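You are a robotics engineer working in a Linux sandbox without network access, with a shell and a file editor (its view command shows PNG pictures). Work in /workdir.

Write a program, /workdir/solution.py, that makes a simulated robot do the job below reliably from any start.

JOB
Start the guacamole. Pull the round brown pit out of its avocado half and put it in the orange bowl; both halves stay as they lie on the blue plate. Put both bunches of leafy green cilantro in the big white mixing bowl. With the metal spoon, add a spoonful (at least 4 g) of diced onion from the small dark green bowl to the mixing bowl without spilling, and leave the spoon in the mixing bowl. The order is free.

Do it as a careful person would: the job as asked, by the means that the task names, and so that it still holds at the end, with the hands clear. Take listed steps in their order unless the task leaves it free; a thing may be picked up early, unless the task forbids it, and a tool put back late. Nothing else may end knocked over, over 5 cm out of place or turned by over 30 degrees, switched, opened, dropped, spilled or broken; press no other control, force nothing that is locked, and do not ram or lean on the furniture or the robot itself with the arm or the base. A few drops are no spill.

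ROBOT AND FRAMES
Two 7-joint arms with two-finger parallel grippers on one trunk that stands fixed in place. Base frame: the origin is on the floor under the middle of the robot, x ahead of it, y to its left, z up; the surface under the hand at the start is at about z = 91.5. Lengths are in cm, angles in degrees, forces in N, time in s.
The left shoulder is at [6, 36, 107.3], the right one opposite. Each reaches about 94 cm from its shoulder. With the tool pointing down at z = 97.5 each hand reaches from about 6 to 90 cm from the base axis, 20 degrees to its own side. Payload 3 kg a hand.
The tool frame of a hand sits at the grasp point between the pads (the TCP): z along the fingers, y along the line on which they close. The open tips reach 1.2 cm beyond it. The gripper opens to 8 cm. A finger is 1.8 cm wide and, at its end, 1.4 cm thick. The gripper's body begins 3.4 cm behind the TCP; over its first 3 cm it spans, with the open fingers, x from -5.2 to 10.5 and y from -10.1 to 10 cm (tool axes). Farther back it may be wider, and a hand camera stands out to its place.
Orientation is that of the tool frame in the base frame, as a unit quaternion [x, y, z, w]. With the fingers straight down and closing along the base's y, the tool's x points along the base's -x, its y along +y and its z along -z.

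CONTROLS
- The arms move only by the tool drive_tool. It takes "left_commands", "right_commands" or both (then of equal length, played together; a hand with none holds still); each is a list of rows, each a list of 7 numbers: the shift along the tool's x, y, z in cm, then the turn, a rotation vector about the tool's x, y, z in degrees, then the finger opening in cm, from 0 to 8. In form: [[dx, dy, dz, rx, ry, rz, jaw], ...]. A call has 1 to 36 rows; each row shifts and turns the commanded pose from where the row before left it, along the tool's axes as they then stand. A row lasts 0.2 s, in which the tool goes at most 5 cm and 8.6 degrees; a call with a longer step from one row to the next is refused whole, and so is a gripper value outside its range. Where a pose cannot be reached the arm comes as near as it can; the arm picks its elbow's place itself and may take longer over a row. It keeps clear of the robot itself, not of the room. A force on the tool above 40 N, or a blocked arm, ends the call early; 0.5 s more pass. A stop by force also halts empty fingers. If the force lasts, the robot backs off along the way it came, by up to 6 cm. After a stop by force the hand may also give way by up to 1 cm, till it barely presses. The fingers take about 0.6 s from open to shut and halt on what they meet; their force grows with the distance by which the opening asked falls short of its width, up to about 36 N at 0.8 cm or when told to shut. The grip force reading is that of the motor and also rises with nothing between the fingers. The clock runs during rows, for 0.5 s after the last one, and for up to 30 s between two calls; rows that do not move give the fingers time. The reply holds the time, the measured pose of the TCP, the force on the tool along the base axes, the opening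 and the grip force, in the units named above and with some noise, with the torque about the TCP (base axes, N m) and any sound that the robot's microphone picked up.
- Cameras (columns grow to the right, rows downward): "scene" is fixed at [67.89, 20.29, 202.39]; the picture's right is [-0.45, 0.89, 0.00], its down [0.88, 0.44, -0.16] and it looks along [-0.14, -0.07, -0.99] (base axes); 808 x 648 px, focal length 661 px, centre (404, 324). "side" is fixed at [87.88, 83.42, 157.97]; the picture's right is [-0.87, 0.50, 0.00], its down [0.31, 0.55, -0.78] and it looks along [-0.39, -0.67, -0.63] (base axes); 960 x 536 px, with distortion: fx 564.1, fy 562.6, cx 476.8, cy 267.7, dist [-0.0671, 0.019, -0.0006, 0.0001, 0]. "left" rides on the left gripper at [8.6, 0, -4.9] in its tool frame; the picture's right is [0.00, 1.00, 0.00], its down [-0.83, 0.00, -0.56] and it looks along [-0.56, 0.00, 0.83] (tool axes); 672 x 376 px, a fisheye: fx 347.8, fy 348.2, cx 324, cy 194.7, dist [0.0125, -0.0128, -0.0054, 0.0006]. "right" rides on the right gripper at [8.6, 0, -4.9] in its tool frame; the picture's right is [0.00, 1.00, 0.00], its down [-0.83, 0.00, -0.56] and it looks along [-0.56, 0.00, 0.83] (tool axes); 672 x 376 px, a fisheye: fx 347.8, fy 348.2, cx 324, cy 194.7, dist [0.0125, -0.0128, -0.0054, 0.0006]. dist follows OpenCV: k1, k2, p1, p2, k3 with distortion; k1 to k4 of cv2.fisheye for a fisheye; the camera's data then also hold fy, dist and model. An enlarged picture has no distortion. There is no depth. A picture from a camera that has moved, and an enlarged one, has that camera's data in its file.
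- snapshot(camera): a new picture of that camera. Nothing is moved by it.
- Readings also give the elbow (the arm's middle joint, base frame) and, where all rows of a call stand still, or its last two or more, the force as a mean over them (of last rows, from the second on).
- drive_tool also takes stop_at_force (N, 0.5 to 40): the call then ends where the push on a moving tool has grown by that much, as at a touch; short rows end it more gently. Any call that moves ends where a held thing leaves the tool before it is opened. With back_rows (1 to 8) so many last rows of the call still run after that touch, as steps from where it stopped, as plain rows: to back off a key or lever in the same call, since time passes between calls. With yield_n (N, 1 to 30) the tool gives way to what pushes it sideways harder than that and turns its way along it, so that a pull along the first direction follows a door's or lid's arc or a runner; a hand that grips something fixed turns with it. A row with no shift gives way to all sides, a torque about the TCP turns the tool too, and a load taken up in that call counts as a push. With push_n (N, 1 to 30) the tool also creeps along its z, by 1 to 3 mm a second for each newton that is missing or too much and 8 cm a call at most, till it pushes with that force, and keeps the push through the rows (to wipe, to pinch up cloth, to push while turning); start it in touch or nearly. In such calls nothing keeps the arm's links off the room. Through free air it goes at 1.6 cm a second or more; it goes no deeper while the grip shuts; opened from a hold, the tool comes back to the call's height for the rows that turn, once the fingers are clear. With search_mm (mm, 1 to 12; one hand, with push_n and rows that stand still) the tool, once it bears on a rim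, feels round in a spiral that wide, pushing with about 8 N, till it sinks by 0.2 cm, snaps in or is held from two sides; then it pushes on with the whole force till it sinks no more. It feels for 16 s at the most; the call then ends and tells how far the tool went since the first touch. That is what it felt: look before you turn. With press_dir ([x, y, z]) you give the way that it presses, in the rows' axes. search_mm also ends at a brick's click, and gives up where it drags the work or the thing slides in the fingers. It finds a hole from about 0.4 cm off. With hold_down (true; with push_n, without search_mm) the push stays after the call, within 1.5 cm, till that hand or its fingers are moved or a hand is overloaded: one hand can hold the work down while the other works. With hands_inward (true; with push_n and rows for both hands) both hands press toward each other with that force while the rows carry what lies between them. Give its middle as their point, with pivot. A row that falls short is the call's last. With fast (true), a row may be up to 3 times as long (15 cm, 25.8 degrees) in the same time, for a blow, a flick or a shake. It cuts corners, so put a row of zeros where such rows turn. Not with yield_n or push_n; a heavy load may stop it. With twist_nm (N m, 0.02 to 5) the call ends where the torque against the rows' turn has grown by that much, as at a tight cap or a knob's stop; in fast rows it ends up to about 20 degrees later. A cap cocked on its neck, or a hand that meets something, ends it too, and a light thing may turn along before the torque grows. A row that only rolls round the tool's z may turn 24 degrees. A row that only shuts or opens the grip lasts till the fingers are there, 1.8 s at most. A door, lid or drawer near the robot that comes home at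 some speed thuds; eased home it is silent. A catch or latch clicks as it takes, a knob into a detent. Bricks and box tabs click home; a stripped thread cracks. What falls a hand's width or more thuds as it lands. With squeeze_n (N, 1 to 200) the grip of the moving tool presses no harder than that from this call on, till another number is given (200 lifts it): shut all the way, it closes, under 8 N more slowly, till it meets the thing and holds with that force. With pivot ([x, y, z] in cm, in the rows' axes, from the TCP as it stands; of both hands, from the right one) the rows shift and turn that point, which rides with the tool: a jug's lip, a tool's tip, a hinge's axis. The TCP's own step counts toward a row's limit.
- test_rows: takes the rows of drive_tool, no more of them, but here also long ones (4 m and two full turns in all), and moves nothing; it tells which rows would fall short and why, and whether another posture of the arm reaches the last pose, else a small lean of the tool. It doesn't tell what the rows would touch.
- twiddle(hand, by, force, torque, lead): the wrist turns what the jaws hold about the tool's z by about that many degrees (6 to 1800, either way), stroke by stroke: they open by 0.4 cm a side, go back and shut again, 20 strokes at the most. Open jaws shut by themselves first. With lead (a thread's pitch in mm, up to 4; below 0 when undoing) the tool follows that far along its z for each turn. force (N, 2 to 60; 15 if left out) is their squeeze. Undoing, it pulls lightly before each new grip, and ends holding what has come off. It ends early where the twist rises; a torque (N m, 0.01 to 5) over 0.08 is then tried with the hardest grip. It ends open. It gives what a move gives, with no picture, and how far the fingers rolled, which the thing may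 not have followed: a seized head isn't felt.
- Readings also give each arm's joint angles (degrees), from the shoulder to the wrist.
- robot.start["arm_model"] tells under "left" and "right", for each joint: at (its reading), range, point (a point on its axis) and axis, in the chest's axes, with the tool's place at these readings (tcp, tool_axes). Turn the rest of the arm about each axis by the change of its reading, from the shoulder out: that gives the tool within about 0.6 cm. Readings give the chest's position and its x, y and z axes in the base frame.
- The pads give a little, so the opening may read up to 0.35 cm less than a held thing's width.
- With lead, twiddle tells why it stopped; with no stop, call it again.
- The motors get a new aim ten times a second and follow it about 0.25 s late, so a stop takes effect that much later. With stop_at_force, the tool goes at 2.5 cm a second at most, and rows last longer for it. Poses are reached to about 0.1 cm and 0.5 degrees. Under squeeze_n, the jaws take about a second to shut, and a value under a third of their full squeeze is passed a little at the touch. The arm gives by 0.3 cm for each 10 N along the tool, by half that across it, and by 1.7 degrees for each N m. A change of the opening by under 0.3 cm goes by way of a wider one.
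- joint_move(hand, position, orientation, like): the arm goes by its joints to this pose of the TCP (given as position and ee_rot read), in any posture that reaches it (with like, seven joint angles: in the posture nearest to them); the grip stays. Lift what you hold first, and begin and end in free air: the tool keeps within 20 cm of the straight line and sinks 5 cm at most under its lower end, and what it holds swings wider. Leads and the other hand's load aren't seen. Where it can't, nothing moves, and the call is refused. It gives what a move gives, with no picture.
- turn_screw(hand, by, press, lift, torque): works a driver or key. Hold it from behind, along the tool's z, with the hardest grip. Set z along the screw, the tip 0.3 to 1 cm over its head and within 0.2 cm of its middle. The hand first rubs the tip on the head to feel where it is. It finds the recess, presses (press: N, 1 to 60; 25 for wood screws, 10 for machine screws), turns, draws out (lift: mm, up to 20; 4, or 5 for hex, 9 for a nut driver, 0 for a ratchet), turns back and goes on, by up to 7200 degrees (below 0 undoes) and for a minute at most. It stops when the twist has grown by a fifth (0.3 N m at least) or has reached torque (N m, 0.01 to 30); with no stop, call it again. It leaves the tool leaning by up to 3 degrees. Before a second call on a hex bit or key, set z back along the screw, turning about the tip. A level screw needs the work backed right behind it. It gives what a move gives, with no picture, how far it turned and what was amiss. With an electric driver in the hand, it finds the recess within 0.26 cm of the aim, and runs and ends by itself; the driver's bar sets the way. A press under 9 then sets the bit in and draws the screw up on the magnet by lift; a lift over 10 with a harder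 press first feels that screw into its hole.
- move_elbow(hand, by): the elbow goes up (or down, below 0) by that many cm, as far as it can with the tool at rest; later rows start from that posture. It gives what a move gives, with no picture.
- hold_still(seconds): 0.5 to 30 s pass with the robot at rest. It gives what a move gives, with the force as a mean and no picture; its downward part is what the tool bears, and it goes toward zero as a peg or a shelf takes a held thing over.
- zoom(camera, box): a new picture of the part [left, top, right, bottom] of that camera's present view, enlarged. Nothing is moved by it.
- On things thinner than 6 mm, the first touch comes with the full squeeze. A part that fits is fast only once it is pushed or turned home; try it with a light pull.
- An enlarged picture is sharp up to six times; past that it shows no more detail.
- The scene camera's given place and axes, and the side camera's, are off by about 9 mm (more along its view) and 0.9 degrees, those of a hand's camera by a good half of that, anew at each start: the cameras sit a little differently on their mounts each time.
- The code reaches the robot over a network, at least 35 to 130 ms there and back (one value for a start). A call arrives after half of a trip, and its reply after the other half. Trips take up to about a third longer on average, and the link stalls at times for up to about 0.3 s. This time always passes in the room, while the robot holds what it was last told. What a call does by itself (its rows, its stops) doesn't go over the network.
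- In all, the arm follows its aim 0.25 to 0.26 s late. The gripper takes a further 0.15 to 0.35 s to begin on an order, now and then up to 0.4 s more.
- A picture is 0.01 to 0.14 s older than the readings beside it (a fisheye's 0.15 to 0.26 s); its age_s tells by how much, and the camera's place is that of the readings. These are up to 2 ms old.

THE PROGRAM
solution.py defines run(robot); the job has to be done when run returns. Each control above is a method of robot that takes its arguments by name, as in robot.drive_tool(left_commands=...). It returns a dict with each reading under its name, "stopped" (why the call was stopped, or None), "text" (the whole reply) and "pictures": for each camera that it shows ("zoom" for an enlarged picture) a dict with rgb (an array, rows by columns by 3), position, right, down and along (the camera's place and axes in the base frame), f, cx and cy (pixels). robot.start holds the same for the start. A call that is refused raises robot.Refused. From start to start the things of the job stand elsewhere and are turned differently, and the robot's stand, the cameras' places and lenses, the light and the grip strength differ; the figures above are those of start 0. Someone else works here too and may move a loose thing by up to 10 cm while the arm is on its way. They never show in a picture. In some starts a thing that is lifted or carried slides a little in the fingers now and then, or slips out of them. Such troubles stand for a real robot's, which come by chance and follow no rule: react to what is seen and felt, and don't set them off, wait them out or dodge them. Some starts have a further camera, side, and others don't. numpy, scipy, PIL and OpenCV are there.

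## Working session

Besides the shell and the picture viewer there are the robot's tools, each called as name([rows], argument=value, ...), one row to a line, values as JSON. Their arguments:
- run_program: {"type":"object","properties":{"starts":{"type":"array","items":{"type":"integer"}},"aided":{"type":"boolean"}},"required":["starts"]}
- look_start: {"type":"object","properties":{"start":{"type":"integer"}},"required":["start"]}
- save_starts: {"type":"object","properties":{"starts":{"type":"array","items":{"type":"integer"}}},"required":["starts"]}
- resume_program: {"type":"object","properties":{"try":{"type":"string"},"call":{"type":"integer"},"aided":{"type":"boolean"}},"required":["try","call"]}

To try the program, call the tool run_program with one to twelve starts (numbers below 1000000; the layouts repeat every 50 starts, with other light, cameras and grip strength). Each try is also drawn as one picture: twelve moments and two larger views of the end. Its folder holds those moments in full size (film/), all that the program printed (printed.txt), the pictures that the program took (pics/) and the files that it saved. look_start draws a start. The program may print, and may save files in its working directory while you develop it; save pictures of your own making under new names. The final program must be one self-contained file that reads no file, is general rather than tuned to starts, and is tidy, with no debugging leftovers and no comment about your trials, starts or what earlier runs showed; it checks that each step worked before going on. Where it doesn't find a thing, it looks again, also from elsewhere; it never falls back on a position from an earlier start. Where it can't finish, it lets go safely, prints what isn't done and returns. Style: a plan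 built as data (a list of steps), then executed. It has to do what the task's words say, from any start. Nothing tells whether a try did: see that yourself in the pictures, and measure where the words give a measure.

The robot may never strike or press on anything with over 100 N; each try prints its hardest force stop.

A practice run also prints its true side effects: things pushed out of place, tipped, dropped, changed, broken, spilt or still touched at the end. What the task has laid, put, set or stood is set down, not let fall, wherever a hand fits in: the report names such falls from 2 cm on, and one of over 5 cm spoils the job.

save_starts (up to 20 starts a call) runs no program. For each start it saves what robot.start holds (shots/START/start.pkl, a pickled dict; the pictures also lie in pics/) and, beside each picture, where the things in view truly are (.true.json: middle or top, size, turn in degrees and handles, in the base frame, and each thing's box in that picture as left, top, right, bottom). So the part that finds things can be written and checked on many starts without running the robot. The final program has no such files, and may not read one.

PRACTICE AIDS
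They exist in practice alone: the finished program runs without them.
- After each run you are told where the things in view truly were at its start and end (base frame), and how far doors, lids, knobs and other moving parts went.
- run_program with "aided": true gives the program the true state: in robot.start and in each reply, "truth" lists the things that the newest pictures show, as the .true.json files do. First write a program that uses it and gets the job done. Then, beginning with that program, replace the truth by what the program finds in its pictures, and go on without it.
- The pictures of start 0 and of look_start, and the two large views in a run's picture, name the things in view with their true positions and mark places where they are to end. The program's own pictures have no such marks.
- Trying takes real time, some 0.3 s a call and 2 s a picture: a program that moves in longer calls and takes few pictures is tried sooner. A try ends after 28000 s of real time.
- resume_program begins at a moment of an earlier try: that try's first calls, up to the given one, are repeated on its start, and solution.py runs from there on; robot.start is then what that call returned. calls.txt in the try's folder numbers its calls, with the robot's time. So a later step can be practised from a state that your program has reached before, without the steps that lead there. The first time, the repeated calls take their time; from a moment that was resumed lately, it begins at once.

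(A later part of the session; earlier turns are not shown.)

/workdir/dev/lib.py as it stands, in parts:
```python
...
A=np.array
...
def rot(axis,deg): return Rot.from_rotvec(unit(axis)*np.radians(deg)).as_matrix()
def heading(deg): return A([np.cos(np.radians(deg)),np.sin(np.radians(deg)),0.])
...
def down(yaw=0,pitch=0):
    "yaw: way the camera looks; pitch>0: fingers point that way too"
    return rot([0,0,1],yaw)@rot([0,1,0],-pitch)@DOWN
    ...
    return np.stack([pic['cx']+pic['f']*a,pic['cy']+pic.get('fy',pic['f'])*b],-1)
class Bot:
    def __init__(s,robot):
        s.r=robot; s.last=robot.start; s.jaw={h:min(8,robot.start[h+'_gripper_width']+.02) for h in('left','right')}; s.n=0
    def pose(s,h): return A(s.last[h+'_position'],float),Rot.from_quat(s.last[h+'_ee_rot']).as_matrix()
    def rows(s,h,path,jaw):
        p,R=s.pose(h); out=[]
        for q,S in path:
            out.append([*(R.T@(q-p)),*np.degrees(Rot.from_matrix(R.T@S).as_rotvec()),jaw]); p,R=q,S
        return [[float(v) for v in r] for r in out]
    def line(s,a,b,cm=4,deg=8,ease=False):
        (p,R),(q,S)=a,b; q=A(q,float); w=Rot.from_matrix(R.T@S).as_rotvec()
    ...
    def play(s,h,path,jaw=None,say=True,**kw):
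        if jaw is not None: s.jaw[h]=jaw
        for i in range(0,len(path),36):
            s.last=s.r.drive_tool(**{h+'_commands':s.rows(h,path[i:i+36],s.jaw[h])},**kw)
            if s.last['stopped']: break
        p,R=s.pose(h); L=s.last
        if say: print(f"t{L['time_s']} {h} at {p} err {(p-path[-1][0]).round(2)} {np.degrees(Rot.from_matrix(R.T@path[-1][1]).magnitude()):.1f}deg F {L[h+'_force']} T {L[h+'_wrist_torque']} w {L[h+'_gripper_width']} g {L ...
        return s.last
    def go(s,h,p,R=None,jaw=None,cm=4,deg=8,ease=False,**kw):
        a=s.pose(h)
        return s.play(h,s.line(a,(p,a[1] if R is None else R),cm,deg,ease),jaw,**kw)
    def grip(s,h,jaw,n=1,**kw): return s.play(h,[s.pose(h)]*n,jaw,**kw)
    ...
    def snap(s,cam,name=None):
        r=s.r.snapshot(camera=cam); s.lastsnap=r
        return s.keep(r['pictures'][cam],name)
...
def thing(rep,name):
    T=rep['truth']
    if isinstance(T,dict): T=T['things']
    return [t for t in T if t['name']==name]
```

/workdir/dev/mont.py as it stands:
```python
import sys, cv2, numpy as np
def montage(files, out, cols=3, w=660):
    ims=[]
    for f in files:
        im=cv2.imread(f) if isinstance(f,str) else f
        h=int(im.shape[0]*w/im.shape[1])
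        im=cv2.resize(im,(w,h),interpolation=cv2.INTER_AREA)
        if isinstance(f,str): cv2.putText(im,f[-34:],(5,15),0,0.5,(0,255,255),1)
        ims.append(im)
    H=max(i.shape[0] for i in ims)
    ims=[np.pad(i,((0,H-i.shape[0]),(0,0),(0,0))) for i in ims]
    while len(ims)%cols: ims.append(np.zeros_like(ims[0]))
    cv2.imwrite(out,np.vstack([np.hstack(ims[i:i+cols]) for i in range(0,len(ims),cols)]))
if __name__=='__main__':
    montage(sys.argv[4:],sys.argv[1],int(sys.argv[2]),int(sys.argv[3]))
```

```bash
cd /workdir/runs/005_start0; cut -c1-260 printed.txt | head -36 | sed 's/ q \[.*\] stop/ stop/'; python3 ../../dev/mont.py ../../dev/m1.png 3 520 pit_low.png pit_above.png pit_grip2.png pit_touch.png pit_lift.png pit_lift2.png c_above.png c_at.png c_at2.png
```

```text
t2.2 left at [ 54.77  40.07 109.28] err [-0.23 -0.13 -0.02] 0.2deg F [-0.6, -0.4, 0.5] T [0.04, -0.03, 0.01] w 7.99 g 0.0 stop None []
t4.4 left at [ 59.35  40.37 107.39] err [0.3  0.17 0.13] 0.2deg F [-0.5, 1.1, 0.3] T [0.0, -0.02, -0.02] w 7.99 g 0.0 stop None []
t6.1 left at [ 66.87  40.3  109.24] err [-0.13  0.1  -0.06] 0.3deg F [-1.0, -0.2, -0.1] T [0.01, -0.04, 0.0] w 7.99 g 0.2 stop None []
t7.5 left at [ 77.15  40.14 102.4 ] err [ 0.15 -0.06  0.1 ] 0.3deg F [-0.3, -1.1, -0.4] T [-0.05, 0.02, -0.01] w 5.51 g 0.1 stop None []
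t8.7 left at [76.99 40.2  98.42] err [-0.01  0.    0.12] 0.5deg F [-0.2, -0.6, 0.2] T [0.0, -0.02, 0.04] w 5.51 g 0.0 stop None []
t10.9 left at [76.99 40.23 96.97] err [-0.01  0.03  1.67] 0.5deg F [-0.2, 0.6, 1.1] T [-0.03, 0.0, -0.02] w 5.51 g 0.1 stop stopped in row 8 (left hand): the force on the tool changed by as much as was asked; the comm
t11.8 left at [77.01 40.13 97.14] err [ 0.02 -0.1   0.02] 0.3deg F [0.1, -1.3, 0.9] T [0.0, -0.04, 0.01] w 5.51 g 0.1 stop None []
t14.2 left at [77.   40.13 97.16] err [-0.01  0.    0.02] 0.2deg F [-0.5, -1.0, 0.7] T [-0.02, -0.02, 0.01] w 2.74 g 13.3 stop None []
t15.6 left at [77.   40.13 97.61] err [0.   0.   0.05] 0.5deg F [-0.3, -0.4, -0.3] T [0.0, -0.02, 0.01] w 2.74 g 13.3 stop None []
    {'name': 'avocado pit', 'centre': [77.0, 40.1, 95.7], 'size': [3.5, 3.5, 3.8], 'yaw': 180.0, 'tilt': 0, 'foot_top_z': [93.8, 97.6]}
t16.9 left at [77.   40.14 98.02] err [0.   0.01 0.01] 0.4deg F [-0.5, -0.8, -0.1] T [-0.04, -0.02, -0.01] w 2.74 g 13.4 stop None []
    {'name': 'avocado pit', 'centre': [77.0, 40.1, 96.1], 'size': [3.5, 3.5, 3.8], 'yaw': 179.0, 'tilt': 0, 'foot_top_z': [94.2, 98.0]}
t18.2 left at [76.97 40.12 98.29] err [-0.03 -0.02 -0.13] 0.3deg F [0.0, -1.0, -1.5] T [-0.03, -0.01, 0.01] w 2.74 g 13.4 stop None []
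    {'name': 'avocado pit', 'centre': [77.0, 40.1, 96.4], 'size': [3.5, 3.5, 3.8], 'yaw': 180.0, 'tilt': 1, 'foot_top_z': [94.5, 98.3]}
t19.5 left at [76.87 40.14 98.72] err [-0.1   0.02  0.03] 0.4deg F [-0.3, 0.0, -1.1] T [0.04, -0.04, -0.01] w 2.74 g 13.1 stop None []
    {'name': 'avocado pit', 'centre': [76.9, 40.2, 96.8], 'size': [3.5, 3.5, 3.8], 'yaw': 180.0, 'tilt': 1, 'foot_top_z': [94.9, 98.8]}
t21.5 left at [ 76.99  40.14 101.71] err [ 0.12  0.   -0.01] 0.4deg F [-0.4, -0.2, -0.5] T [-0.01, 0.03, -0.01] w 2.74 g 13.4 stop None []
    {'name': 'avocado pit', 'centre': [77.0, 40.1, 99.9], 'size': [3.5, 3.5, 3.8], 'yaw': 179.0, 'tilt': 1, 'foot_top_z': [98.0, 101.8]}
t24.3 left at [ 53.39  45.67 104.28] err [-0.11 -0.03 -0.02] 0.2deg F [-0.2, -0.2, -0.1] T [-0.02, 0.01, -0.04] w 2.74 g 13.1 stop None []
t25.5 left at [53.63 45.83 98.44] err [0.13 0.13 0.14] 0.2deg F [0.6, -0.7, -0.1] T [0.0, -0.05, -0.02] w 2.74 g 13.6 stop None []
t27.4 left at [53.66 45.7  97.16] err [0.16 0.   3.86] 0.5deg F [-0.1, 0.8, -0.1] T [-0.01, -0.01, -0.02] w 2.74 g 13.4 stop stopped in row 7 (left hand): the force on the tool changed by as much as was asked; the
    {'name': 'avocado pit', 'centre': [53.7, 45.7, 95.3], 'size': [3.5, 3.5, 3.8], 'yaw': 179.0, 'tilt': 0, 'foot_top_z': [93.4, 97.2]}
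t28.9 left at [53.56 45.68 97.15] err [-0.1  -0.02 -0.01] 0.0deg F [0.1, -0.1, -0.3] T [-0.01, 0.0, -0.04] w 5.56 g 0.0 stop None []
t30.7 left at [ 53.43  45.54 114.46] err [-0.07 -0.16  0.16] 0.3deg F [-0.4, -0.7, 0.2] T [0.06, 0.02, 0.04] w 5.56 g 0.1 stop None []
    {'name': 'avocado pit', 'centre': [53.6, 45.7, 95.3], 'size': [3.5, 3.5, 3.8], 'yaw': 179.0, 'tilt': 0, 'foot_top_z': [93.4, 97.2]}
t32.8 right at [ 64.3  -23.   105.09] err [ 0.   -0.2   0.09] 0.2deg F [0.7, -0.1, 0.3] T [0.01, -0.02, -0.02] w 4.5 g 0.1 stop None []
t33.9 right at [ 64.25 -22.59  99.96] err [-0.05  0.21 -0.04] 0.2deg F [-0.2, 0.8, 0.6] T [-0.02, -0.02, 0.03] w 4.5 g 0.0 stop None []
t35.2 right at [ 64.3  -22.59  99.51] err [0.   0.21 4.51] 0.2deg F [0.4, 0.7, -0.2] T [0.01, -0.02, 0.01] w 4.5 g 0.0 stop stopped in row 4 (right hand): the force on the tool changed by as much as was asked; the co
    {'name': 'cilantro bunch', 'centre': [69.8, -21.5, 96.7], 'size': [20.8, 7.4, 6.3], 'yaw': 180.0, 'tilt': 0, 'foot_top_z': [93.5, 99.8]}
    {'name': 'cilantro bunch', 'centre': [69.1, -27.1, 97.3], 'size': [20.2, 5.6, 7.5], 'yaw': -180.0, 'tilt': 0, 'foot_top_z': [93.5, 101.0]}
t38.4 right at [ 64.3  -22.61  99.52] err [ 0.   -0.02  0.01] 0.5deg F [0.4, 0.7, 0.4] T [-0.01, 0.0, 0.0] w 0.01 g 21.1 stop None []
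    {'name': 'cilantro bunch', 'centre': [69.8, -21.5, 96.7], 'size': [20.8, 7.4, 6.3], 'yaw': 180.0, 'tilt': 0, 'foot_top_z': [93.5, 99.8]}
    {'name': 'cilantro bunch', 'centre': [69.1, -27.2, 97.3], 'size': [20.2, 5.6, 7.5], 'yaw': -180.0, 'tilt': 0, 'foot_top_z': [93.5, 101.0]}
t40.5 right at [ 64.36 -22.79 110.03] err [0.06 0.01 0.03] 0.3deg F [-0.7, 0.6, -1.0] T [-0.02, -0.01, -0.01] w 0.01 g 21.8 stop None []
    {'name': 'cilantro bunch', 'centre': [69.8, -21.5, 96.7], 'size': [20.8, 7.4, 6.3], 'yaw': 180.0, 'tilt': 0, 'foot_top_z': [93.5, 99.8]}
    {'name': 'cilantro bunch', 'centre': [69.1, -27.2, 97.3], 'size': [20.2, 5.6, 7.5], 'yaw': -180.0, 'tilt': 0, 'foot_top_z': [93.5, 101.0]}
```

View /workdir/dev/m1.png

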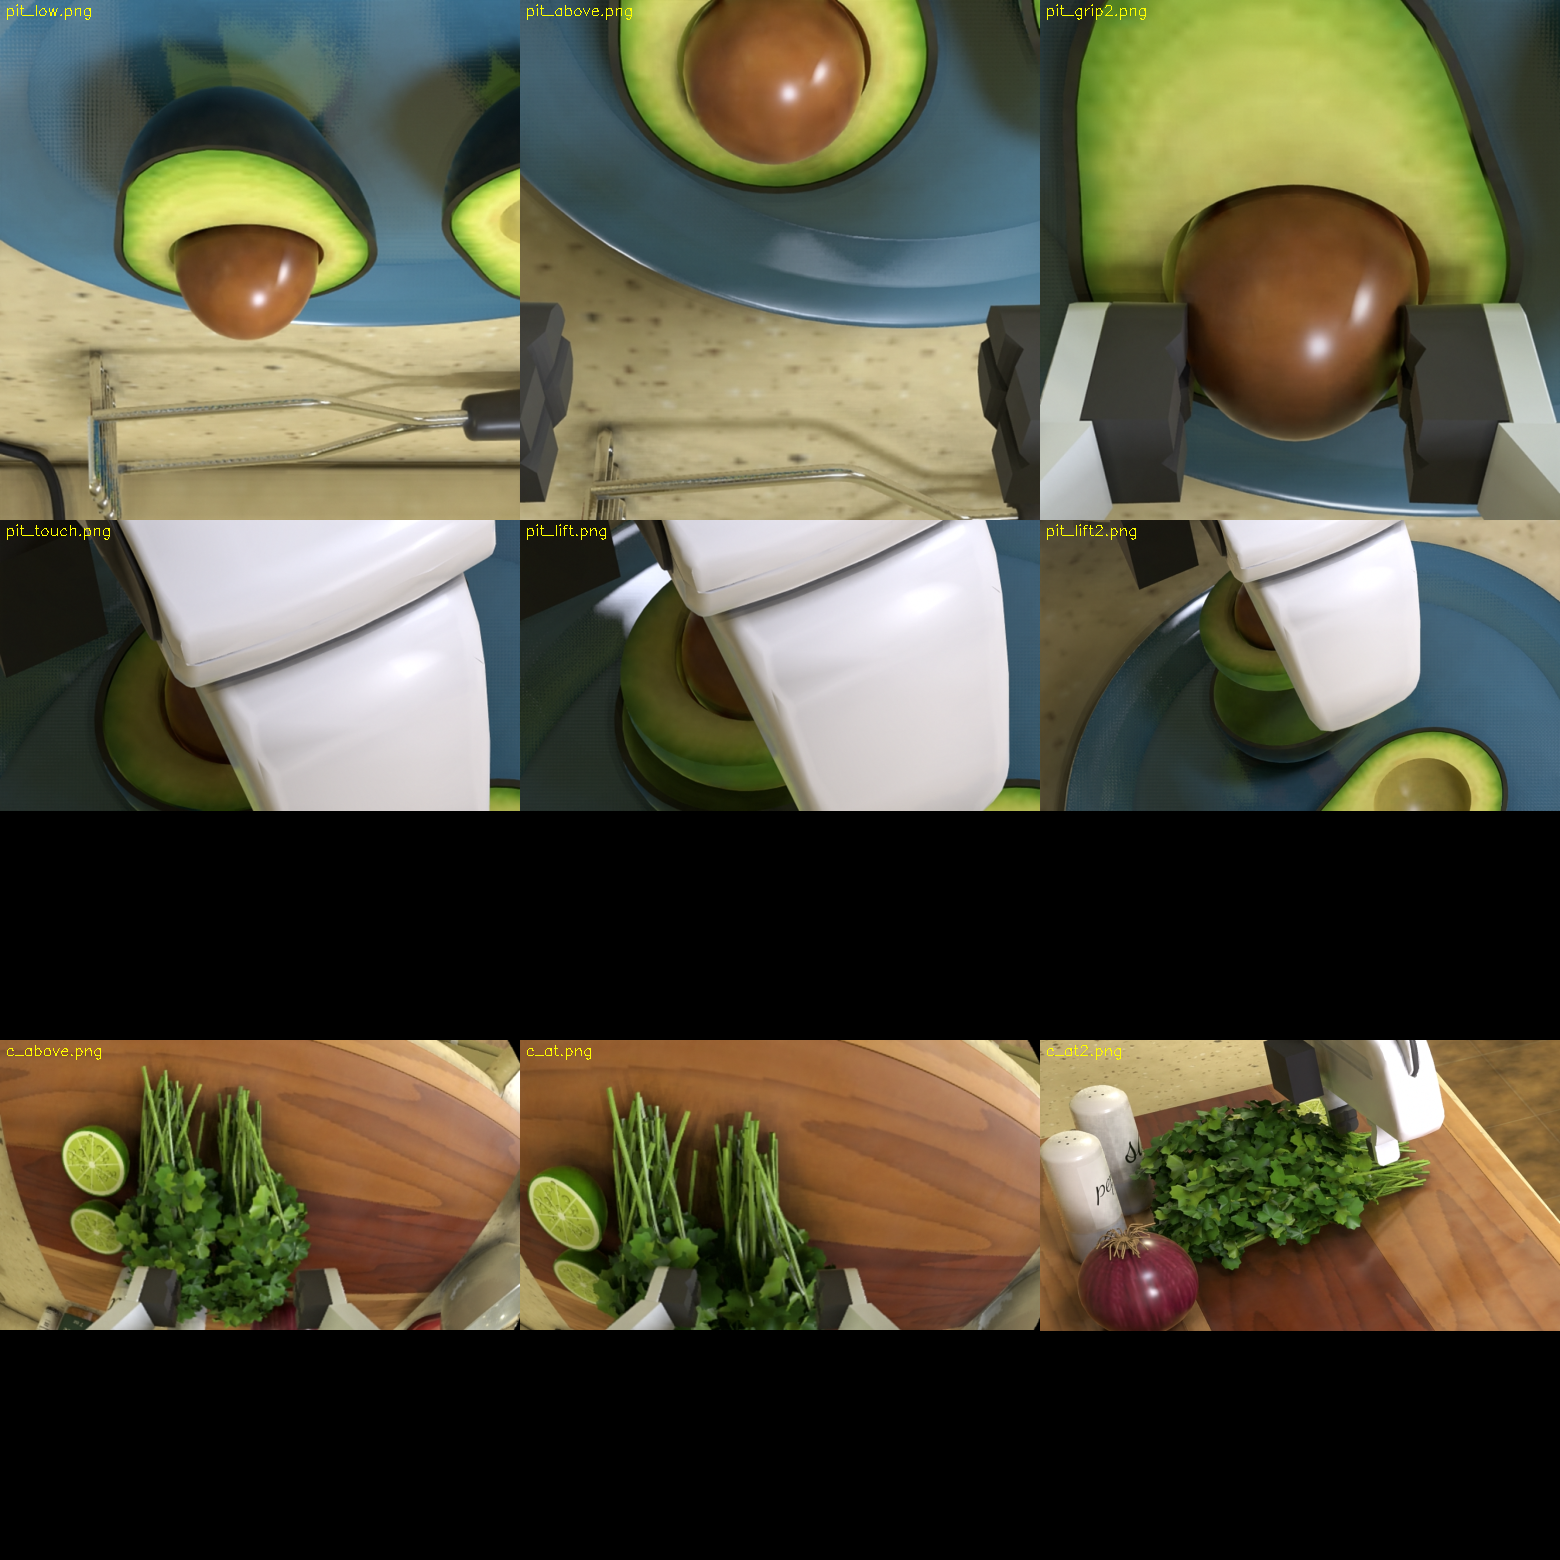

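```bash
cd /workdir; head -16 runs/005_start0/calls.txt; cat > solution.py <<'E'
import sys, os, time
sys.path.insert(0,'/workdir/dev')
from lib import *
def show(b,*names):
    for t in b.lastsnap['truth']:
        if any(n in t['name'] for n in names): print('   ',t['name'],t['centre'],t['size'],t['yaw'],t['tilt'],t['foot_top_z'])
def run(robot):
    b=Bot(robot); S=robot.start; b.jaw['left']=0
    p,R=b.pose('left')
    def see(n=None): b.snap('left',n); show(b,'avoc')
    see('a0')
    for a in (5,10,20,30):
        b.go('left',p,down(a),deg=3); see()
    b.go('left',p,down(0),deg=3); see('a1')
    b.go('left',p+[0,0,.6],down(0),cm=.3); see('a2')
    b.go('left',p,down(0),cm=.3); see()
    for d in (.2,.4,.6):
        b.go('left',p-[0,0,d],down(0),cm=.3); see()
    for a in (5,10,20):
        b.go('left',p-[0,0,.6],down(a),deg=3); see()
    b.go('left',p-[0,0,.6],down(0),deg=3); see('a3')
    b.go('left',p+[0,0,1.],down(0),cm=.3); see('a4')
E
```

```text
1 2.2 s drive_tool
2 4.4 s drive_tool
3 4.5 s zoom
4 6.1 s drive_tool
5 7.5 s drive_tool
6 7.6 s zoom
7 8.7 s drive_tool
8 10.9 s drive_tool
9 10.9 s zoom
10 11.8 s drive_tool
11 14.2 s drive_tool
12 14.3 s zoom
13 14.4 s zoom
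14 15.6 s drive_tool
15 15.7 s snapshot
16 16.9 s drive_tool
```

resume_program(try="runs/005_start0", call=11, aided=true)

```text
start 0: the program ran to its end; ended at 35 s after 31 calls; force stops 0; side effects: avocado pit is still touched; mixing bowl is still touched; picture: runs/006_start0/film.png
truly, at the start (base frame, cm): avocado pit middle [77.0, 40.2, 95.3], turned 180.0 degrees; serving bowl middle [53.5, 45.7, 94.3], turned 121.0 degrees; cilantro bunch middle [69.8, -21.5, 96.7], turned 180.0 degrees; mixing bowl middle [77.0, 19.5, 96.3], turned 180.0 degrees; cilantro bunch middle [69.1, -27.1, 97.3], turned 180.0 degrees; spoon middle [42.7, 15.9, 92.4], turned -93.0 degrees; onion prep bowl middle [59.5, 17.0, 94.0], turned 180.0 degrees; cutting board middle [72.3, -19.0, 92.5], turned -179.0 degrees; lime half middle [65.4, -32.8, 94.8], turned -140.0 degrees; red onion middle [82.5, -14.7, 96.8], turned -160.0 degrees; lime half middle [71.8, -33.4, 94.8], turned 180.0 degrees; pepper shaker middle [83.6, -25.3, 98.0], turned -95.0 degrees; salt shaker middle [80.6, -31.2, 98.0], turned -95.0 degrees
truly, at the end (base frame, cm): avocado pit middle [76.8, 40.1, 95.3], turned 172.0 degrees; serving bowl middle [53.5, 45.7, 94.3], turned 121.0 degrees; cilantro bunch middle [69.8, -21.5, 96.7], turned 180.0 degrees; mixing bowl middle [76.8, 19.1, 96.3], turned -179.0 degrees; cilantro bunch middle [69.1, -27.1, 97.3], turned 180.0 degrees; spoon middle [42.7, 15.9, 92.4], turned -93.0 degrees; onion prep bowl middle [59.5, 17.0, 94.0], turned 180.0 degrees; unpitted avocado flesh middle [75.6, 40.1, 93.7], turned -180.0 degrees; avocado skin middle [75.6, 40.1, 93.5], turned -178.0 degrees; blue plate middle [76.0, 44.0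, 92.5], turned 180.0 degrees; pitted avocado flesh middle [75.9, 48.0, 93.6], turned 12.0 degrees; avocado skin middle [75.9, 48.0, 93.5], turned 12.0 degrees; potato masher middle [98.0, 47.0, 94.5], turned -90.0 degrees; red tub lid middle [95.0, 21.5, 92.0], turned -172.0 degrees; kettle base cord middle [109.0, 25.4, 96.0]; cutting board middle [72.3, -19.0, 92.5], turned -179.0 degrees
3.6] [8.6, 5.7, 2.9] -171.0 0 [92.2, 95.1]
    avocado skin [75.9, 40.0, 93.5] [9.2, 6.2, 3.1] -171.0 0 [92.0, 95.1]
    pitted avocado flesh [75.9, 48.0, 93.6] [8.6, 5.7, 2.9] 12.0 0 [92.2, 95.1]
    avocado skin [75.9, 48.0, 93.5] [9.2, 6.2, 3.1] 12.0 0 [92.0, 95.1]
t29.7 left at [77.03 40.18 96.91] err [0.07 0.04 0.28] 0.2deg F [0.0, 0.9, 29.7] T [-0.77, -0.07, -0.06] w 2.83 g 17.2 q [1.4, 34.7, -6.2, 84.0, 4.0, 61.4, 4.6] stop None []
    avocado pit [77.1, 40.2, 95.3] [3.5, 3.5, 3.8] -177.0 0 [93.4, 97.2]
    unpitted avocado flesh [75.9, 40.0, 93.6] [8.6, 5.7, 2.9] -169.0 0 [92.2, 95.1]
    avocado skin [75.9, 40.0, 93.5] [9.2, 6.2, 3.1] -170.0 0 [92.0, 95.1]
    pitted avocado flesh [75.9, 48.0, 93.6] [8.6, 5.7, 2.9] 12.0 0 [92.2, 95.1]
    avocado skin [75.9, 48.0, 93.5] [9.2, 6.2, 3.1] 12.0 0 [92.0, 95.1]
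t31.2 left at [76.99 40.18 96.72] err [0.03 0.04 0.09] 0.6deg F [2.4, -0.9, 28.6] T [0.04, -0.03, -0.13] w 2.93 g 17.1 q [3.0, 34.8, -8.0, 84.3, 4.6, 61.1, 14.1] stop None []
    avocado pit [77.0, 40.2, 95.3] [3.5, 3.5, 3.8] -172.0 1 [93.4, 97.2]
    unpitted avocado flesh [75.9, 39.9, 93.6] [8.6, 5.7, 2.9] -164.0 0 [92.2, 95.1]
    avocado skin [75.8, 39.9, 93.5] [9.2, 6.2, 3.1] -166.0 0 [92.0, 95.1]
    pitted avocado flesh [75.9, 48.0, 93.6] [8.6, 5.7, 2.9] 12.0 0 [92.2, 95.1]
    avocado skin [75.9, 48.0, 93.5] [9.2, 6.2, 3.1] 12.0 0 [92.0, 95.1]
t33.3 left at [76.86 40.09 96.54] err [-0.1  -0.05 -0.09] 0.7deg F [2.4, 0.9, 26.8] T [-0.03, 0.02, 0.18] w 3.01 g 16.6 q [0.0, 34.6, -4.3, 84.6, 3.1, 61.0, -4.6] stop None []
    avocado pit [76.9, 40.1, 95.3] [3.5, 3.5, 3.8] 173.0 0 [93.4, 97.2]
    unpitted avocado flesh [75.7, 40.1, 93.6] [8.6, 5.7, 2.9] -179.0 0 [92.2, 95.1]
    avocado skin [75.7, 40.1, 93.5] [9.2, 6.2, 3.1] -177.0 0 [92.0, 95.1]
    pitted avocado flesh [75.9, 48.0, 93.6] [8.6, 5.7, 2.9] 12.0 0 [92.2, 95.1]
    avocado skin [75.9, 48.0, 93.5] [9.2, 6.2, 3.1] 12.0 0 [92.0, 95.1]
t35.2 left at [76.77 40.11 96.56] err [-0.19 -0.03 -1.67] 1.3deg F [1.9, 1.5, 1.9] T [-0.16, -0.01, 0.1] w 3.06 g 17.5 q [-0.1, 34.9, -4.2, 83.7, 2.8, 62.6, -5.5] stop None []
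    avocado pit [76.8, 40.1, 95.3] [3.5, 3.5, 3.8] 172.0 0 [93.4, 97.2]
    unpitted avocado flesh [75.6, 40.1, 93.7] [8.6, 5.7, 2.9] -180.0 0 [92.2, 95.1]
    avocado skin [75.6, 40.1, 93.5] [9.2, 6.2, 3.1] -178.0 0 [92.0, 95.1]
    pitted avocado flesh [75.9, 48.0, 93.6] [8.6, 5.7, 2.9] 12.0 0 [92.2, 95.1]
    avocado skin [75.9, 48.0, 93.5] [9.2, 6.2, 3.1] 12.0 0 [92.0, 95.1]
```

```bash
cd /workdir/runs/006_start0; grep -v 'pitted avocado flesh \[75.9, 48\|skin \[75.9, 48' printed.txt | cut -c1-420 | sed 's/ q \[.*\] stop/ stop/; s/\[3.5, 3.5, 3.8\]//; s/\[8.6.*2.9\]//; s/\[9.2.*3.1\]//' | awk '/^t/{print ""} {printf "%s |", $0}' | sed 's/  */ /g; s/avocado //g' | cut -c1-330
```

```text
 pit [77.0, 40.1, 95.3] 180.0 0 [93.4, 97.2] | unpitted flesh [75.8, 40.0, 93.7] -172.0 0 [92.2, 95.1] | skin [75.8, 40.0, 93.5] -172.0 0 [92.0, 95.1] |
t15.0 left at [76.95 40.15 97.32] err [-0.01 0.01 0.09] 0.3deg F [0.0, 0.5, 0.5] T [0.0, 0.01, 0.0] w 2.7 g 13.7 stop None [] | pit [77.0, 40.2, 95.4] -175.0 1 [93.5, 97.3] | unpitted flesh [75.8, 39.9, 93.8] -167.0 1 [92.3, 95.3] | skin [75.8, 39.9, 93.6] -169.0 0 [92.0, 95.1] |
t16.1 left at [77. 40.12 97.24] err [ 0.04 -0.02 0.01] 0.4deg F [-1.0, -0.4, 0.8] T [0.0, -0.02, -0.01] w 2.7 g 12.5 stop None [] | pit [77.1, 40.1, 95.3] -170.0 1 [93.4, 97.2] | unpitted flesh [75.9, 39.8, 93.7] -162.0 1 [92.2, 95.2] | skin [75.8, 39.8, 93.5] -164.0 0 [92.0, 95.1] |
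t17.6 left at [76.86 40.15 97.2 ] err [-0.1 0.01 -0.03] 0.6deg F [0.4, -0.2, -0.5] T [0.02, -0.01, 0.01] w 2.7 g 13.3 stop None [] | pit [76.9, 40.2, 95.3] -160.0 0 [93.4, 97.2] | unpitted flesh [75.9, 39.6, 93.7] -152.0 0 [92.2, 95.1] | skin [75.8, 39.6, 93.5] -154.0 0 [92.0, 95.1] |
t19.1 left at [76.91 40.1 97.2 ] err [-0.05 -0.04 -0.03] 0.2deg F [-1.4, 0.8, 0.0] T [-0.02, 0.02, -0.01] w 2.7 g 13.4 stop None [] | pit [77.0, 40.1, 95.3] -150.0 0 [93.4, 97.2] | unpitted flesh [76.0, 39.4, 93.7] -142.0 0 [92.2, 95.1] | skin [76.0, 39.4, 93.6] -144.0 0 [92.0, 95.1] |
t21.8 left at [77.06 40.13 97.23] err [ 0.1 -0.01 0. ] 0.2deg F [-1.3, 0.6, -0.3] T [-0.05, 0.01, -0.01] w 2.7 g 12.9 stop None [] | pit [77.1, 40.1, 95.3] 180.0 0 [93.4, 97.2] | unpitted flesh [75.9, 40.0, 93.7] -172.0 0 [92.2, 95.1] | skin [75.9, 40.0, 93.5] -170.0 0 [92.0, 95.1] |
t23.2 left at [77. 40.28 97.88] err [0.04 0.14 0.05] 0.4deg F [-0.3, 0.1, -0.3] T [0.01, 0.01, -0.02] w 2.7 g 13.1 stop None [] | pit [77.1, 40.3, 96.0] 180.0 1 [94.1, 97.9] | unpitted flesh [75.9, 40.1, 94.3] -172.0 1 [92.8, 95.8] | skin [75.9, 40.0, 93.5] -171.0 0 [92.0, 95.1] |
t24.5 left at [76.99 40.1 97.25] err [ 0.03 -0.04 0.02] 0.2deg F [-0.2, 0.8, -0.9] T [0.01, -0.01, -0.01] w 2.7 g 13.1 stop None [] | pit [77.1, 40.1, 95.3] 180.0 0 [93.4, 97.2] | unpitted flesh [75.9, 40.0, 93.7] -172.0 0 [92.2, 95.1] | skin [75.9, 40.0, 93.5] -171.0 0 [92.0, 95.1] |
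t25.4 left at [77.01 40.1 97.22] err [ 0.05 -0.04 0.19] 0.2deg F [-1.1, -0.7, 4.2] T [-0.07, 0.01, -0.01] w 2.7 g 13.2 stop None [] | pit [77.1, 40.1, 95.3] 180.0 0 [93.4, 97.2] | unpitted flesh [75.9, 40.0, 93.6] -172.0 0 [92.2, 95.1] | skin [75.9, 40.0, 93.5] -171.0 0 [92.0, 95.1] |
t26.5 left at [76.99 40.13 97.22] err [ 0.03 -0.01 0.39] 0.3deg F [1.4, 0.1, 8.7] T [-0.03, -0.02, 0.01] w 2.71 g 13.4 stop None [] | pit [77.1, 40.1, 95.3] 180.0 0 [93.4, 97.2] | unpitted flesh [75.9, 40.0, 93.6] -172.0 0 [92.2, 95.1] | skin [75.9, 40.0, 93.5] -171.0 0 [92.0, 95.1] |
t27.5 left at [77.03 40.12 97.21] err [ 0.07 -0.02 0.58] 0.2deg F [-2.9, -0.9, 19.5] T [-0.08, 0.02, 0.01] w 2.71 g 13.6 stop None [] | pit [77.1, 40.1, 95.3] 180.0 0 [93.4, 97.2] | unpitted flesh [75.9, 40.0, 93.6] -172.0 0 [92.2, 95.1] | skin [75.9, 40.0, 93.5] -171.0 0 [92.0, 95.1] |
t28.6 left at [77.03 40.17 97.06] err [0.07 0.03 0.43] 0.6deg F [-0.2, -1.0, 23.9] T [-0.05, -0.01, -0.01] w 2.76 g 14.4 stop None [] | pit [77.1, 40.2, 95.3] -179.0 0 [93.4, 97.2] | unpitted flesh [75.9, 40.0, 93.6] -171.0 0 [92.2, 95.1] | skin [75.9, 40.0, 93.5] -171.0 0 [92.0, 95.1] |
t29.7 left at [77.03 40.18 96.91] err [0.07 0.04 0.28] 0.2deg F [0.0, 0.9, 29.7] T [-0.77, -0.07, -0.06] w 2.83 g 17.2 stop None [] | pit [77.1, 40.2, 95.3] -177.0 0 [93.4, 97.2] | unpitted flesh [75.9, 40.0, 93.6] -169.0 0 [92.2, 95.1] | skin [75.9, 40.0, 93.5] -170.0 0 [92.0, 95.1] |
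t31.2 left at [76.99 40.18 96.72] err [0.03 0.04 0.09] 0.6deg F [2.4, -0.9, 28.6] T [0.04, -0.03, -0.13] w 2.93 g 17.1 stop None [] | pit [77.0, 40.2, 95.3] -172.0 1 [93.4, 97.2] | unpitted flesh [75.9, 39.9, 93.6] -164.0 0 [92.2, 95.1] | skin [75.8, 39.9, 93.5] -166.0 0 [92.0, 95.1] |
t33.3 left at [76.86 40.09 96.54] err [-0.1 -0.05 -0.09] 0.7deg F [2.4, 0.9, 26.8] T [-0.03, 0.02, 0.18] w 3.01 g 16.6 stop None [] | pit [76.9, 40.1, 95.3] 173.0 0 [93.4, 97.2] | unpitted flesh [75.7, 40.1, 93.6] -179.0 0 [92.2, 95.1] | skin [75.7, 40.1, 93.5] -177.0 0 [92.0, 95.1] |
t35.2 left at [76.77 40.11 96.56] err [-0.19 -0.03 -1.67] 1.3deg F [1.9, 1.5, 1.9] T [-0.16, -0.01, 0.1] w 3.06 g 17.5 stop None [] | pit [76.8, 40.1, 95.3] 172.0 0 [93.4, 97.2] | unpitted flesh [75.6, 40.1, 93.7] -180.0 0 [92.2, 95.1] | skin [75.6, 40.1, 93.5] -178.0 0 [92.0, 95.1] |
```

```bash
cd /workdir; python3 - <<'E'
s=open('dev/lib.py').read()
s=s.replace("""s.n=0
    def pose(s,h): return""","""s.n=0; s.cmd={h:s.meas(h) for h in('left','right')}
    def pose(s,h): return s.cmd[h]
    def meas(s,h): return""")
s=s.replace("""            if s.last['stopped']: break
        p,R=s.pose(h); L=s.last""","""            s.cmd[h]=path[i:i+36][-1]
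            short=[(k,v) for k,v in s.last.items() if 'out of reach' in k]
            if short: print(short)
            if s.last['stopped'] or short or 'push_n' in kw:
                s.cmd[h]=s.meas(h)
                if s.last['stopped'] or short: break
        p,R=s.meas(h); L=s.last""")
s=s.replace(""" q {L[h+'_joint angles']} stop {L['stopped']}",[l for l in L['text'].split('\\n') if 'sound' in l.lower()])""",""" {L[h+'_joint angles'] if s.q else ''} {L['stopped'] or ''}",*[(k,v) for k,v in L.items() if not k.startswith(('left_','right_','chest','time_s','text','stopped','truth','pictures')) and 'joints allow' not in k])""")
s=s.replace("class Bot:\n","class Bot:\n    q=False\n")
s+='''
def show(b,*names,cam='left',name=None):
    b.snap(cam,name)
    print('     ',' | '.join(f"{t['name'][-13:]} {t['centre']} y{t.get('yaw')} t{t.get('tilt')}" for t in b.lastsnap['truth'] if any(n in t['name'] for n in names)))
'''
open('dev/lib.py','w').write(s)
E
cat > solution.py <<'E'
import sys, os, time
sys.path.insert(0,'/workdir/dev')
from lib import *
def run(robot):
    b=Bot(robot); S=robot.start
    pit=A(thing(S,'avocado pit')[0]['centre']); R=down(-82)
    def see(n=None): show(b,'avocado pit','unpitted',name=n)
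    b.go('left',pit+[0,0,10],R,jaw=5)
    b.go('left',pit+[0,0,2.],R)
    b.go('left',pit+[0,0,0],R,cm=.2,stop_at_force=3)
    p=b.pose('left')[0]+[0,0,.15]; b.go('left',p,R)
    b.grip('left',0); see('grip')
    def test():
        b.go('left',p,R,cm=.5,deg=4); b.go('left',p+[0,0,.7],R,cm=.4); see(); b.go('left',p,R,cm=.4)
    test()
    print('fast jerk')
    b.play('left',[(p+[0,0,2.5],R),(p+[0,0,2.5],R),(p,R)],fast=True); see(); test()
    print('fast twist')
    b.play('left',[(p,down(-82+a)) for a in (12,-12,12,-12,12,0)],fast=True); see(); test()
    print('press twist')
    q=p-[0,0,.9]
    b.go('left',q,R,cm=.3)
    for a in (10,20,0,-20,0): b.go('left',q,down(-82+a),deg=4); see()
    test()
    print('pry')
    q=p-[0,0,.5]; c=pit-[0,0,.5]
    b.go('left',q,R,cm=.3)
    for a in (5,10,15,0,-10,-15,0):
        M=rot(heading(98),-a); b.go('left',c+M@(q-c),M@R,deg=3); see()
    test()
E
```

```text
(no output)
```

run_program(starts=[0], aided=true)

```text
start 0: the program ran to its end; ended at 47 s after 56 calls; force stops 0; side effects: avocado pit is still touched; picture: runs/007_start0/film.png
truly, at the start (base frame, cm): avocado pit middle [77.0, 40.2, 95.3], turned 180.0 degrees; serving bowl middle [53.5, 45.7, 94.3], turned 121.0 degrees; cilantro bunch middle [69.8, -21.5, 96.7], turned 180.0 degrees; mixing bowl middle [77.0, 19.5, 96.3], turned 180.0 degrees; cilantro bunch middle [69.1, -27.1, 97.3], turned 180.0 degrees; spoon middle [42.7, 15.9, 92.4], turned -93.0 degrees; onion prep bowl middle [59.5, 17.0, 94.0], turned 180.0 degrees; cutting board middle [72.3, -19.0, 92.5], turned -179.0 degrees; lime half middle [65.4, -32.8, 94.8], turned -140.0 degrees; red onion middle [82.5, -14.7, 96.8], turned -160.0 degrees;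 lime half middle [71.8, -33.4, 94.8], turned 180.0 degrees; pepper shaker middle [83.6, -25.3, 98.0], turned -95.0 degrees; salt shaker middle [80.6, -31.2, 98.0], turned -95.0 degrees
truly, at the end (base frame, cm): avocado pit middle [77.0, 40.1, 95.4], turned 180.0 degrees; serving bowl middle [53.5, 45.7, 94.3], turned 121.0 degrees; cilantro bunch middle [69.8, -21.5, 96.7], turned 180.0 degrees; mixing bowl middle [77.0, 19.5, 96.3], turned 180.0 degrees; cilantro bunch middle [69.1, -27.1, 97.3], turned 180.0 degrees; spoon middle [42.7, 15.9, 92.4], turned -93.0 degrees; onion prep bowl middle [59.5, 17.0, 94.0], turned 180.0 degrees; unpitted avocado flesh middle [75.8, 39.9, 93.8], turned -172.0 degrees; avocado skin middle [75.8, 40.0, 93.5], turned -172.0 degrees; blue plate middle [76.0, 44.0, 92.5], turned 180.0 degrees; pitted avocado flesh middle [75.9, 48.0, 93.6], turned 12.0 degrees; avocado skin middle [75.9, 48.0, 93.5], turned 12.0 degrees; potato masher middle [98.0, 47.0, 94.5], turned -90.0 degrees; red tub lid middle [95.0, 21.5, 92.0], turned -172.0 degrees; kettle base cord middle [109.0, 25.4, 96.0]; cutting board middle [72.3, -19.0, 92.5], turned -179.0 degrees
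.2deg F [-0.6, 0.2, -0.5] T [0.01, -0.03, -0.01] w 3.02 g 35.9  
t32.1 left at [77.   40.19 97.1 ] err [ 0.   -0.19 -0.07] 0.2deg F [-0.8, -0.6, -0.4] T [0.03, 0.02, -0.02] w 3.02 g 36.5  
      avocado pit [77.0, 40.1, 96.0] y180.0 t0 | avocado flesh [75.8, 39.9, 94.4] y-172.0 t0
t33.2 left at [76.97 40.29 96.4 ] err [-0.03 -0.09 -0.07] 0.2deg F [-0.2, -0.3, -0.3] T [0.0, 0.02, 0.03] w 3.02 g 35.6  
pry
t34.2 left at [76.98 40.3  96.36] err [-0.02 -0.08  0.39] 0.2deg F [-2.2, -0.2, 7.0] T [-0.01, 0.08, 0.0] w 3.02 g 35.9  
t35.2 left at [76.9  40.25 96.48] err [ 0.   -0.12  0.51] 0.3deg F [-0.5, 0.0, 7.8] T [-0.06, 0.14, -0.01] w 3.02 g 35.7  
      avocado pit [77.0, 40.2, 95.4] y180.0 t5 | avocado flesh [75.9, 40.0, 93.7] y-172.0 t4
t36.3 left at [76.74 40.22 96.63] err [-0.06 -0.13  0.67] 0.2deg F [-3.7, 1.0, 8.9] T [0.01, 0.29, 0.01] w 3.02 g 35.9  
      avocado pit [77.0, 40.2, 95.5] y180.0 t10 | avocado flesh [76.1, 40.0, 93.7] y-172.0 t10
t37.4 left at [76.74 40.19 96.73] err [ 0.04 -0.15  0.79] 0.5deg F [-2.3, 0.1, 11.6] T [-0.05, 0.27, 0.03] w 3.02 g 36.3  
      avocado pit [77.0, 40.1, 95.7] y180.0 t14 | avocado flesh [76.3, 40.0, 93.8] y-172.0 t14
t39.1 left at [77.13 40.28 96.37] err [ 0.13 -0.1   0.4 ] 0.4deg F [1.5, 0.5, 5.5] T [0.01, -0.02, 0.04] w 3.02 g 36.6  
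      avocado pit [77.1, 40.2, 95.3] y180.0 t0 | avocado flesh [75.9, 40.0, 93.6] y-172.0 t0
t40.6 left at [77.38 40.34 96.51] err [ 0.18 -0.07  0.56] 0.6deg F [3.3, 0.1, 6.6] T [0.0, -0.18, 0.02] w 3.02 g 35.8  
      avocado pit [77.2, 40.2, 95.4] y179.0 t10 | avocado flesh [75.8, 40.0, 94.0] y-172.0 t10
t41.6 left at [77.46 40.36 96.55] err [ 0.16 -0.06  0.63] 1.0deg F [3.6, -0.1, 8.3] T [0.0, -0.18, 0.02] w 3.02 g 36.0  
      avocado pit [77.2, 40.2, 95.5] y179.0 t14 | avocado flesh [75.7, 40.0, 94.2] y-172.0 t14
t43.5 left at [77.03 40.27 96.36] err [ 0.03 -0.11  0.39] 0.1deg F [-2.2, 0.2, 6.1] T [-0.03, 0.01, 0.02] w 3.02 g 35.9  
      avocado pit [77.0, 40.2, 95.3] y180.0 t0 | avocado flesh [75.9, 40.0, 93.6] y-172.0 t0
t44.4 left at [77.03 40.26 96.37] err [ 0.03 -0.12 -0.1 ] 0.3deg F [0.1, 0.1, -0.3] T [0.02, -0.02, 0.01] w 3.02 g 36.0  
t45.4 left at [77.01 40.26 97.15] err [ 0.01 -0.12 -0.02] 0.2deg F [-0.5, -0.3, -1.5] T [-0.01, -0.01, 0.04] w 3.02 g 35.7  
      avocado pit [77.0, 40.2, 96.0] y180.0 t0 | avocado flesh [75.8, 40.0, 94.4] y-172.0 t0
t46.5 left at [76.97 40.19 96.52] err [-0.03 -0.19  0.05] 0.3deg F [-1.2, 0.8, -1.5] T [0.01, 0.0, 0.0] w 3.02 g 36.0
```

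```bash
cd /workdir; cut -c1-220 $(ls -d runs/* | tail -1)/printed.txt
```

```text
t3.0 left at [ 76.89  40.09 105.19] err [-0.11 -0.11 -0.11] 0.2deg F [-0.5, -0.6, 0.2] T [0.05, -0.01, 0.02] w 5.0 g 0.0  
t4.2 left at [76.8  40.37 97.38] err [-0.2   0.17  0.08] 0.2deg F [1.0, 0.2, 0.2] T [-0.01, 0.0, 0.01] w 5.0 g 0.0  
t6.2 left at [77.   40.38 96.32] err [0.   0.18 1.02] 0.2deg F [1.0, -0.7, 0.0] T [0.0, -0.05, 0.01] w 5.0 g 0.4  stopped in row 7 (left hand): the force on the tool changed by as much as was asked; the commanded pose no
t7.0 left at [77.03 40.27 96.4 ] err [ 0.03 -0.11 -0.07] 0.2deg F [0.3, -0.8, -0.7] T [0.03, -0.01, -0.02] w 5.0 g 0.0  
t8.7 left at [77.03 40.27 96.36] err [ 0.03 -0.11 -0.11] 0.2deg F [0.4, 0.7, 0.3] T [0.01, 0.0, -0.01] w 3.02 g 36.2  
      avocado pit [77.1, 40.2, 95.3] y180.0 t0 | avocado flesh [75.9, 40.0, 93.7] y-172.0 t0
t9.6 left at [77.04 40.27 96.37] err [ 0.04 -0.11 -0.1 ] 0.2deg F [0.0, -0.2, 1.0] T [-0.02, -0.04, 0.0] w 3.02 g 36.2  
t10.6 left at [77.04 40.27 97.13] err [ 0.04 -0.11 -0.04] 0.2deg F [0.7, 0.2, -1.3] T [-0.01, -0.01, -0.01] w 3.02 g 36.1  
      avocado pit [77.0, 40.2, 96.0] y180.0 t0 | avocado flesh [75.9, 40.0, 94.4] y-172.0 t0
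t11.7 left at [77.04 40.26 96.42] err [ 0.04 -0.12 -0.05] 0.2deg F [-0.4, -0.6, -1.5] T [-0.02, 0.0, -0.04] w 3.02 g 36.1  
fast jerk
t12.9 left at [76.99 40.38 96.38] err [-0.01  0.   -0.09] 0.2deg F [-0.6, -0.6, 0.4] T [0.0, 0.02, 0.02] w 3.02 g 35.7  
      avocado pit [77.0, 40.3, 95.3] y180.0 t0 | avocado flesh [75.8, 40.1, 93.7] y-172.0 t0
t13.8 left at [76.99 40.37 96.38] err [-0.01 -0.01 -0.09] 0.2deg F [-0.4, -0.4, -0.5] T [0.01, -0.02, 0.03] w 3.02 g 36.0  
t14.8 left at [77.   40.34 97.04] err [ 0.   -0.04 -0.13] 0.2deg F [-0.5, -0.4, -0.8] T [0.01, -0.03, 0.02] w 3.02 g 35.7  
      avocado pit [77.0, 40.2, 96.0] y180.0 t0 | avocado flesh [75.8, 40.1, 94.3] y-172.0 t0
t15.9 left at [76.92 40.32 96.39] err [-0.08 -0.06 -0.08] 0.2deg F [0.1, -0.1, -0.6] T [0.01, 0.02, 0.02] w 3.02 g 35.7  
fast twist
t17.6 left at [77.   40.28 96.47] err [ 0.  -0.1  0. ] 0.2deg F [-0.7, 0.9, -1.6] T [-0.01, 0.02, -0.01] w 3.02 g 35.9  
      avocado pit [77.0, 40.2, 95.4] y180.0 t0 | avocado flesh [75.8, 40.0, 93.7] y-172.0 t0
t18.5 left at [77.   40.29 96.44] err [ 0.   -0.09 -0.03] 0.2deg F [-0.3, 0.1, -0.7] T [-0.03, 0.0, 0.01] w 3.02 g 35.9  
t19.5 left at [77.01 40.26 97.11] err [ 0.01 -0.12 -0.06] 0.2deg F [0.9, -0.4, 0.0] T [0.0, -0.03, 0.0] w 3.02 g 36.2  
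      avocado pit [77.0, 40.2, 96.0] y180.0 t0 | avocado flesh [75.8, 40.0, 94.4] y-172.0 t0
t20.6 left at [77.06 40.3  96.41] err [ 0.06 -0.08 -0.06] 0.2deg F [0.3, -1.0, -1.3] T [0.04, 0.0, -0.01] w 3.02 g 35.9  
press twist
t22.0 left at [77.09 40.29 96.36] err [ 0.09 -0.09  0.79] 0.3deg F [-5.7, -0.5, 14.0] T [-0.02, 0.11, 0.02] w 3.02 g 36.2  
t23.3 left at [77.17 40.27 96.37] err [ 0.17 -0.11  0.8 ] 0.3deg F [0.4, -0.8, 12.5] T [-0.06, 0.0, 0.0] w 3.02 g 36.5  
      avocado pit [77.2, 40.2, 95.3] y-170.0 t0 | avocado flesh [76.1, 39.8, 93.6] y-162.0 t0
t24.6 left at [77.14 40.31 96.37] err [ 0.14 -0.07  0.8 ] 0.4deg F [-1.0, -0.3, 12.3] T [-0.04, 0.13, -0.03] w 3.02 g 36.3  
      avocado pit [77.2, 40.2, 95.3] y-160.0 t0 | avocado flesh [76.1, 39.7, 93.6] y-152.0 t0
t26.5 left at [77.17 40.23 96.37] err [ 0.17 -0.15  0.8 ] 0.4deg F [0.4, -0.3, 12.4] T [-0.06, -0.02, 0.04] w 3.02 g 35.6  
      avocado pit [77.2, 40.1, 95.3] y-180.0 t0 | avocado flesh [76.0, 40.0, 93.6] y-172.0 t0
t28.2 left at [77.13 40.15 96.37] err [ 0.13 -0.23  0.8 ] 0.3deg F [-1.6, -1.3, 12.0] T [-0.06, 0.14, 0.04] w 3.02 g 36.2  
      avocado pit [77.1, 40.1, 95.3] y160.0 t0 | avocado flesh [75.9, 40.3, 93.6] y168.0 t0
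t30.1 left at [77.06 40.33 96.37] err [ 0.06 -0.05  0.8 ] 0.4deg F [-1.7, 1.1, 12.0] T [0.0, 0.15, -0.06] w 3.02 g 36.0  
      avocado pit [77.1, 40.2, 95.3] y180.0 t0 | avocado flesh [75.9, 40.1, 93.6] y-172.0 t0
t31.1 left at [76.94 40.25 96.43] err [-0.06 -0.13 -0.04] 0.2deg F [-0.6, 0.2, -0.5] T [0.01, -0.03, -0.01] w 3.02 g 35.9  
t32.1 left at [77.   40.19 97.1 ] err [ 0.   -0.19 -0.07] 0.2deg F [-0.8, -0.6, -0.4] T [0.03, 0.02, -0.02] w 3.02 g 36.5  
      avocado pit [77.0, 40.1, 96.0] y180.0 t0 | avocado flesh [75.8, 39.9, 94.4] y-172.0 t0
t33.2 left at [76.97 40.29 96.4 ] err [-0.03 -0.09 -0.07] 0.2deg F [-0.2, -0.3, -0.3] T [0.0, 0.02, 0.03] w 3.02 g 35.6  
pry
t34.2 left at [76.98 40.3  96.36] err [-0.02 -0.08  0.39] 0.2deg F [-2.2, -0.2, 7.0] T [-0.01, 0.08, 0.0] w 3.02 g 35.9  
t35.2 left at [76.9  40.25 96.48] err [ 0.   -0.12  0.51] 0.3deg F [-0.5, 0.0, 7.8] T [-0.06, 0.14, -0.01] w 3.02 g 35.7  
      avocado pit [77.0, 40.2, 95.4] y180.0 t5 | avocado flesh [75.9, 40.0, 93.7] y-172.0 t4
t36.3 left at [76.74 40.22 96.63] err [-0.06 -0.13  0.67] 0.2deg F [-3.7, 1.0, 8.9] T [0.01, 0.29, 0.01] w 3.02 g 35.9  
      avocado pit [77.0, 40.2, 95.5] y180.0 t10 | avocado flesh [76.1, 40.0, 93.7] y-172.0 t10
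t37.4 left at [76.74 40.19 96.73] err [ 0.04 -0.15  0.79] 0.5deg F [-2.3, 0.1, 11.6] T [-0.05, 0.27, 0.03] w 3.02 g 36.3  
      avocado pit [77.0, 40.1, 95.7] y180.0 t14 | avocado flesh [76.3, 40.0, 93.8] y-172.0 t14
t39.1 left at [77.13 40.28 96.37] err [ 0.13 -0.1   0.4 ] 0.4deg F [1.5, 0.5, 5.5] T [0.01, -0.02, 0.04] w 3.02 g 36.6  
      avocado pit [77.1, 40.2, 95.3] y180.0 t0 | avocado flesh [75.9, 40.0, 93.6] y-172.0 t0
t40.6 left at [77.38 40.34 96.51] err [ 0.18 -0.07  0.56] 0.6deg F [3.3, 0.1, 6.6] T [0.0, -0.18, 0.02] w 3.02 g 35.8  
      avocado pit [77.2, 40.2, 95.4] y179.0 t10 | avocado flesh [75.8, 40.0, 94.0] y-172.0 t10
t41.6 left at [77.46 40.36 96.55] err [ 0.16 -0.06  0.63] 1.0deg F [3.6, -0.1, 8.3] T [0.0, -0.18, 0.02] w 3.02 g 36.0  
      avocado pit [77.2, 40.2, 95.5] y179.0 t14 | avocado flesh [75.7, 40.0, 94.2] y-172.0 t14
t43.5 left at [77.03 40.27 96.36] err [ 0.03 -0.11  0.39] 0.1deg F [-2.2, 0.2, 6.1] T [-0.03, 0.01, 0.02] w 3.02 g 35.9  
      avocado pit [77.0, 40.2, 95.3] y180.0 t0 | avocado flesh [75.9, 40.0, 93.6] y-172.0 t0
t44.4 left at [77.03 40.26 96.37] err [ 0.03 -0.12 -0.1 ] 0.3deg F [0.1, 0.1, -0.3] T [0.02, -0.02, 0.01] w 3.02 g 36.0  
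t45.4 left at [77.01 40.26 97.15] err [ 0.01 -0.12 -0.02] 0.2deg F [-0.5, -0.3, -1.5] T [-0.01, -0.01, 0.04] w 3.02 g 35.7  
      avocado pit [77.0, 40.2, 96.0] y180.0 t0 | avocado flesh [75.8, 40.0, 94.4] y-172.0 t0
t46.5 left at [76.97 40.19 96.52] err [-0.03 -0.19  0.05] 0.3deg F [-1.2, 0.8, -1.5] T [0.01, 0.0, 0.0] w 3.02 g 36.0  
```

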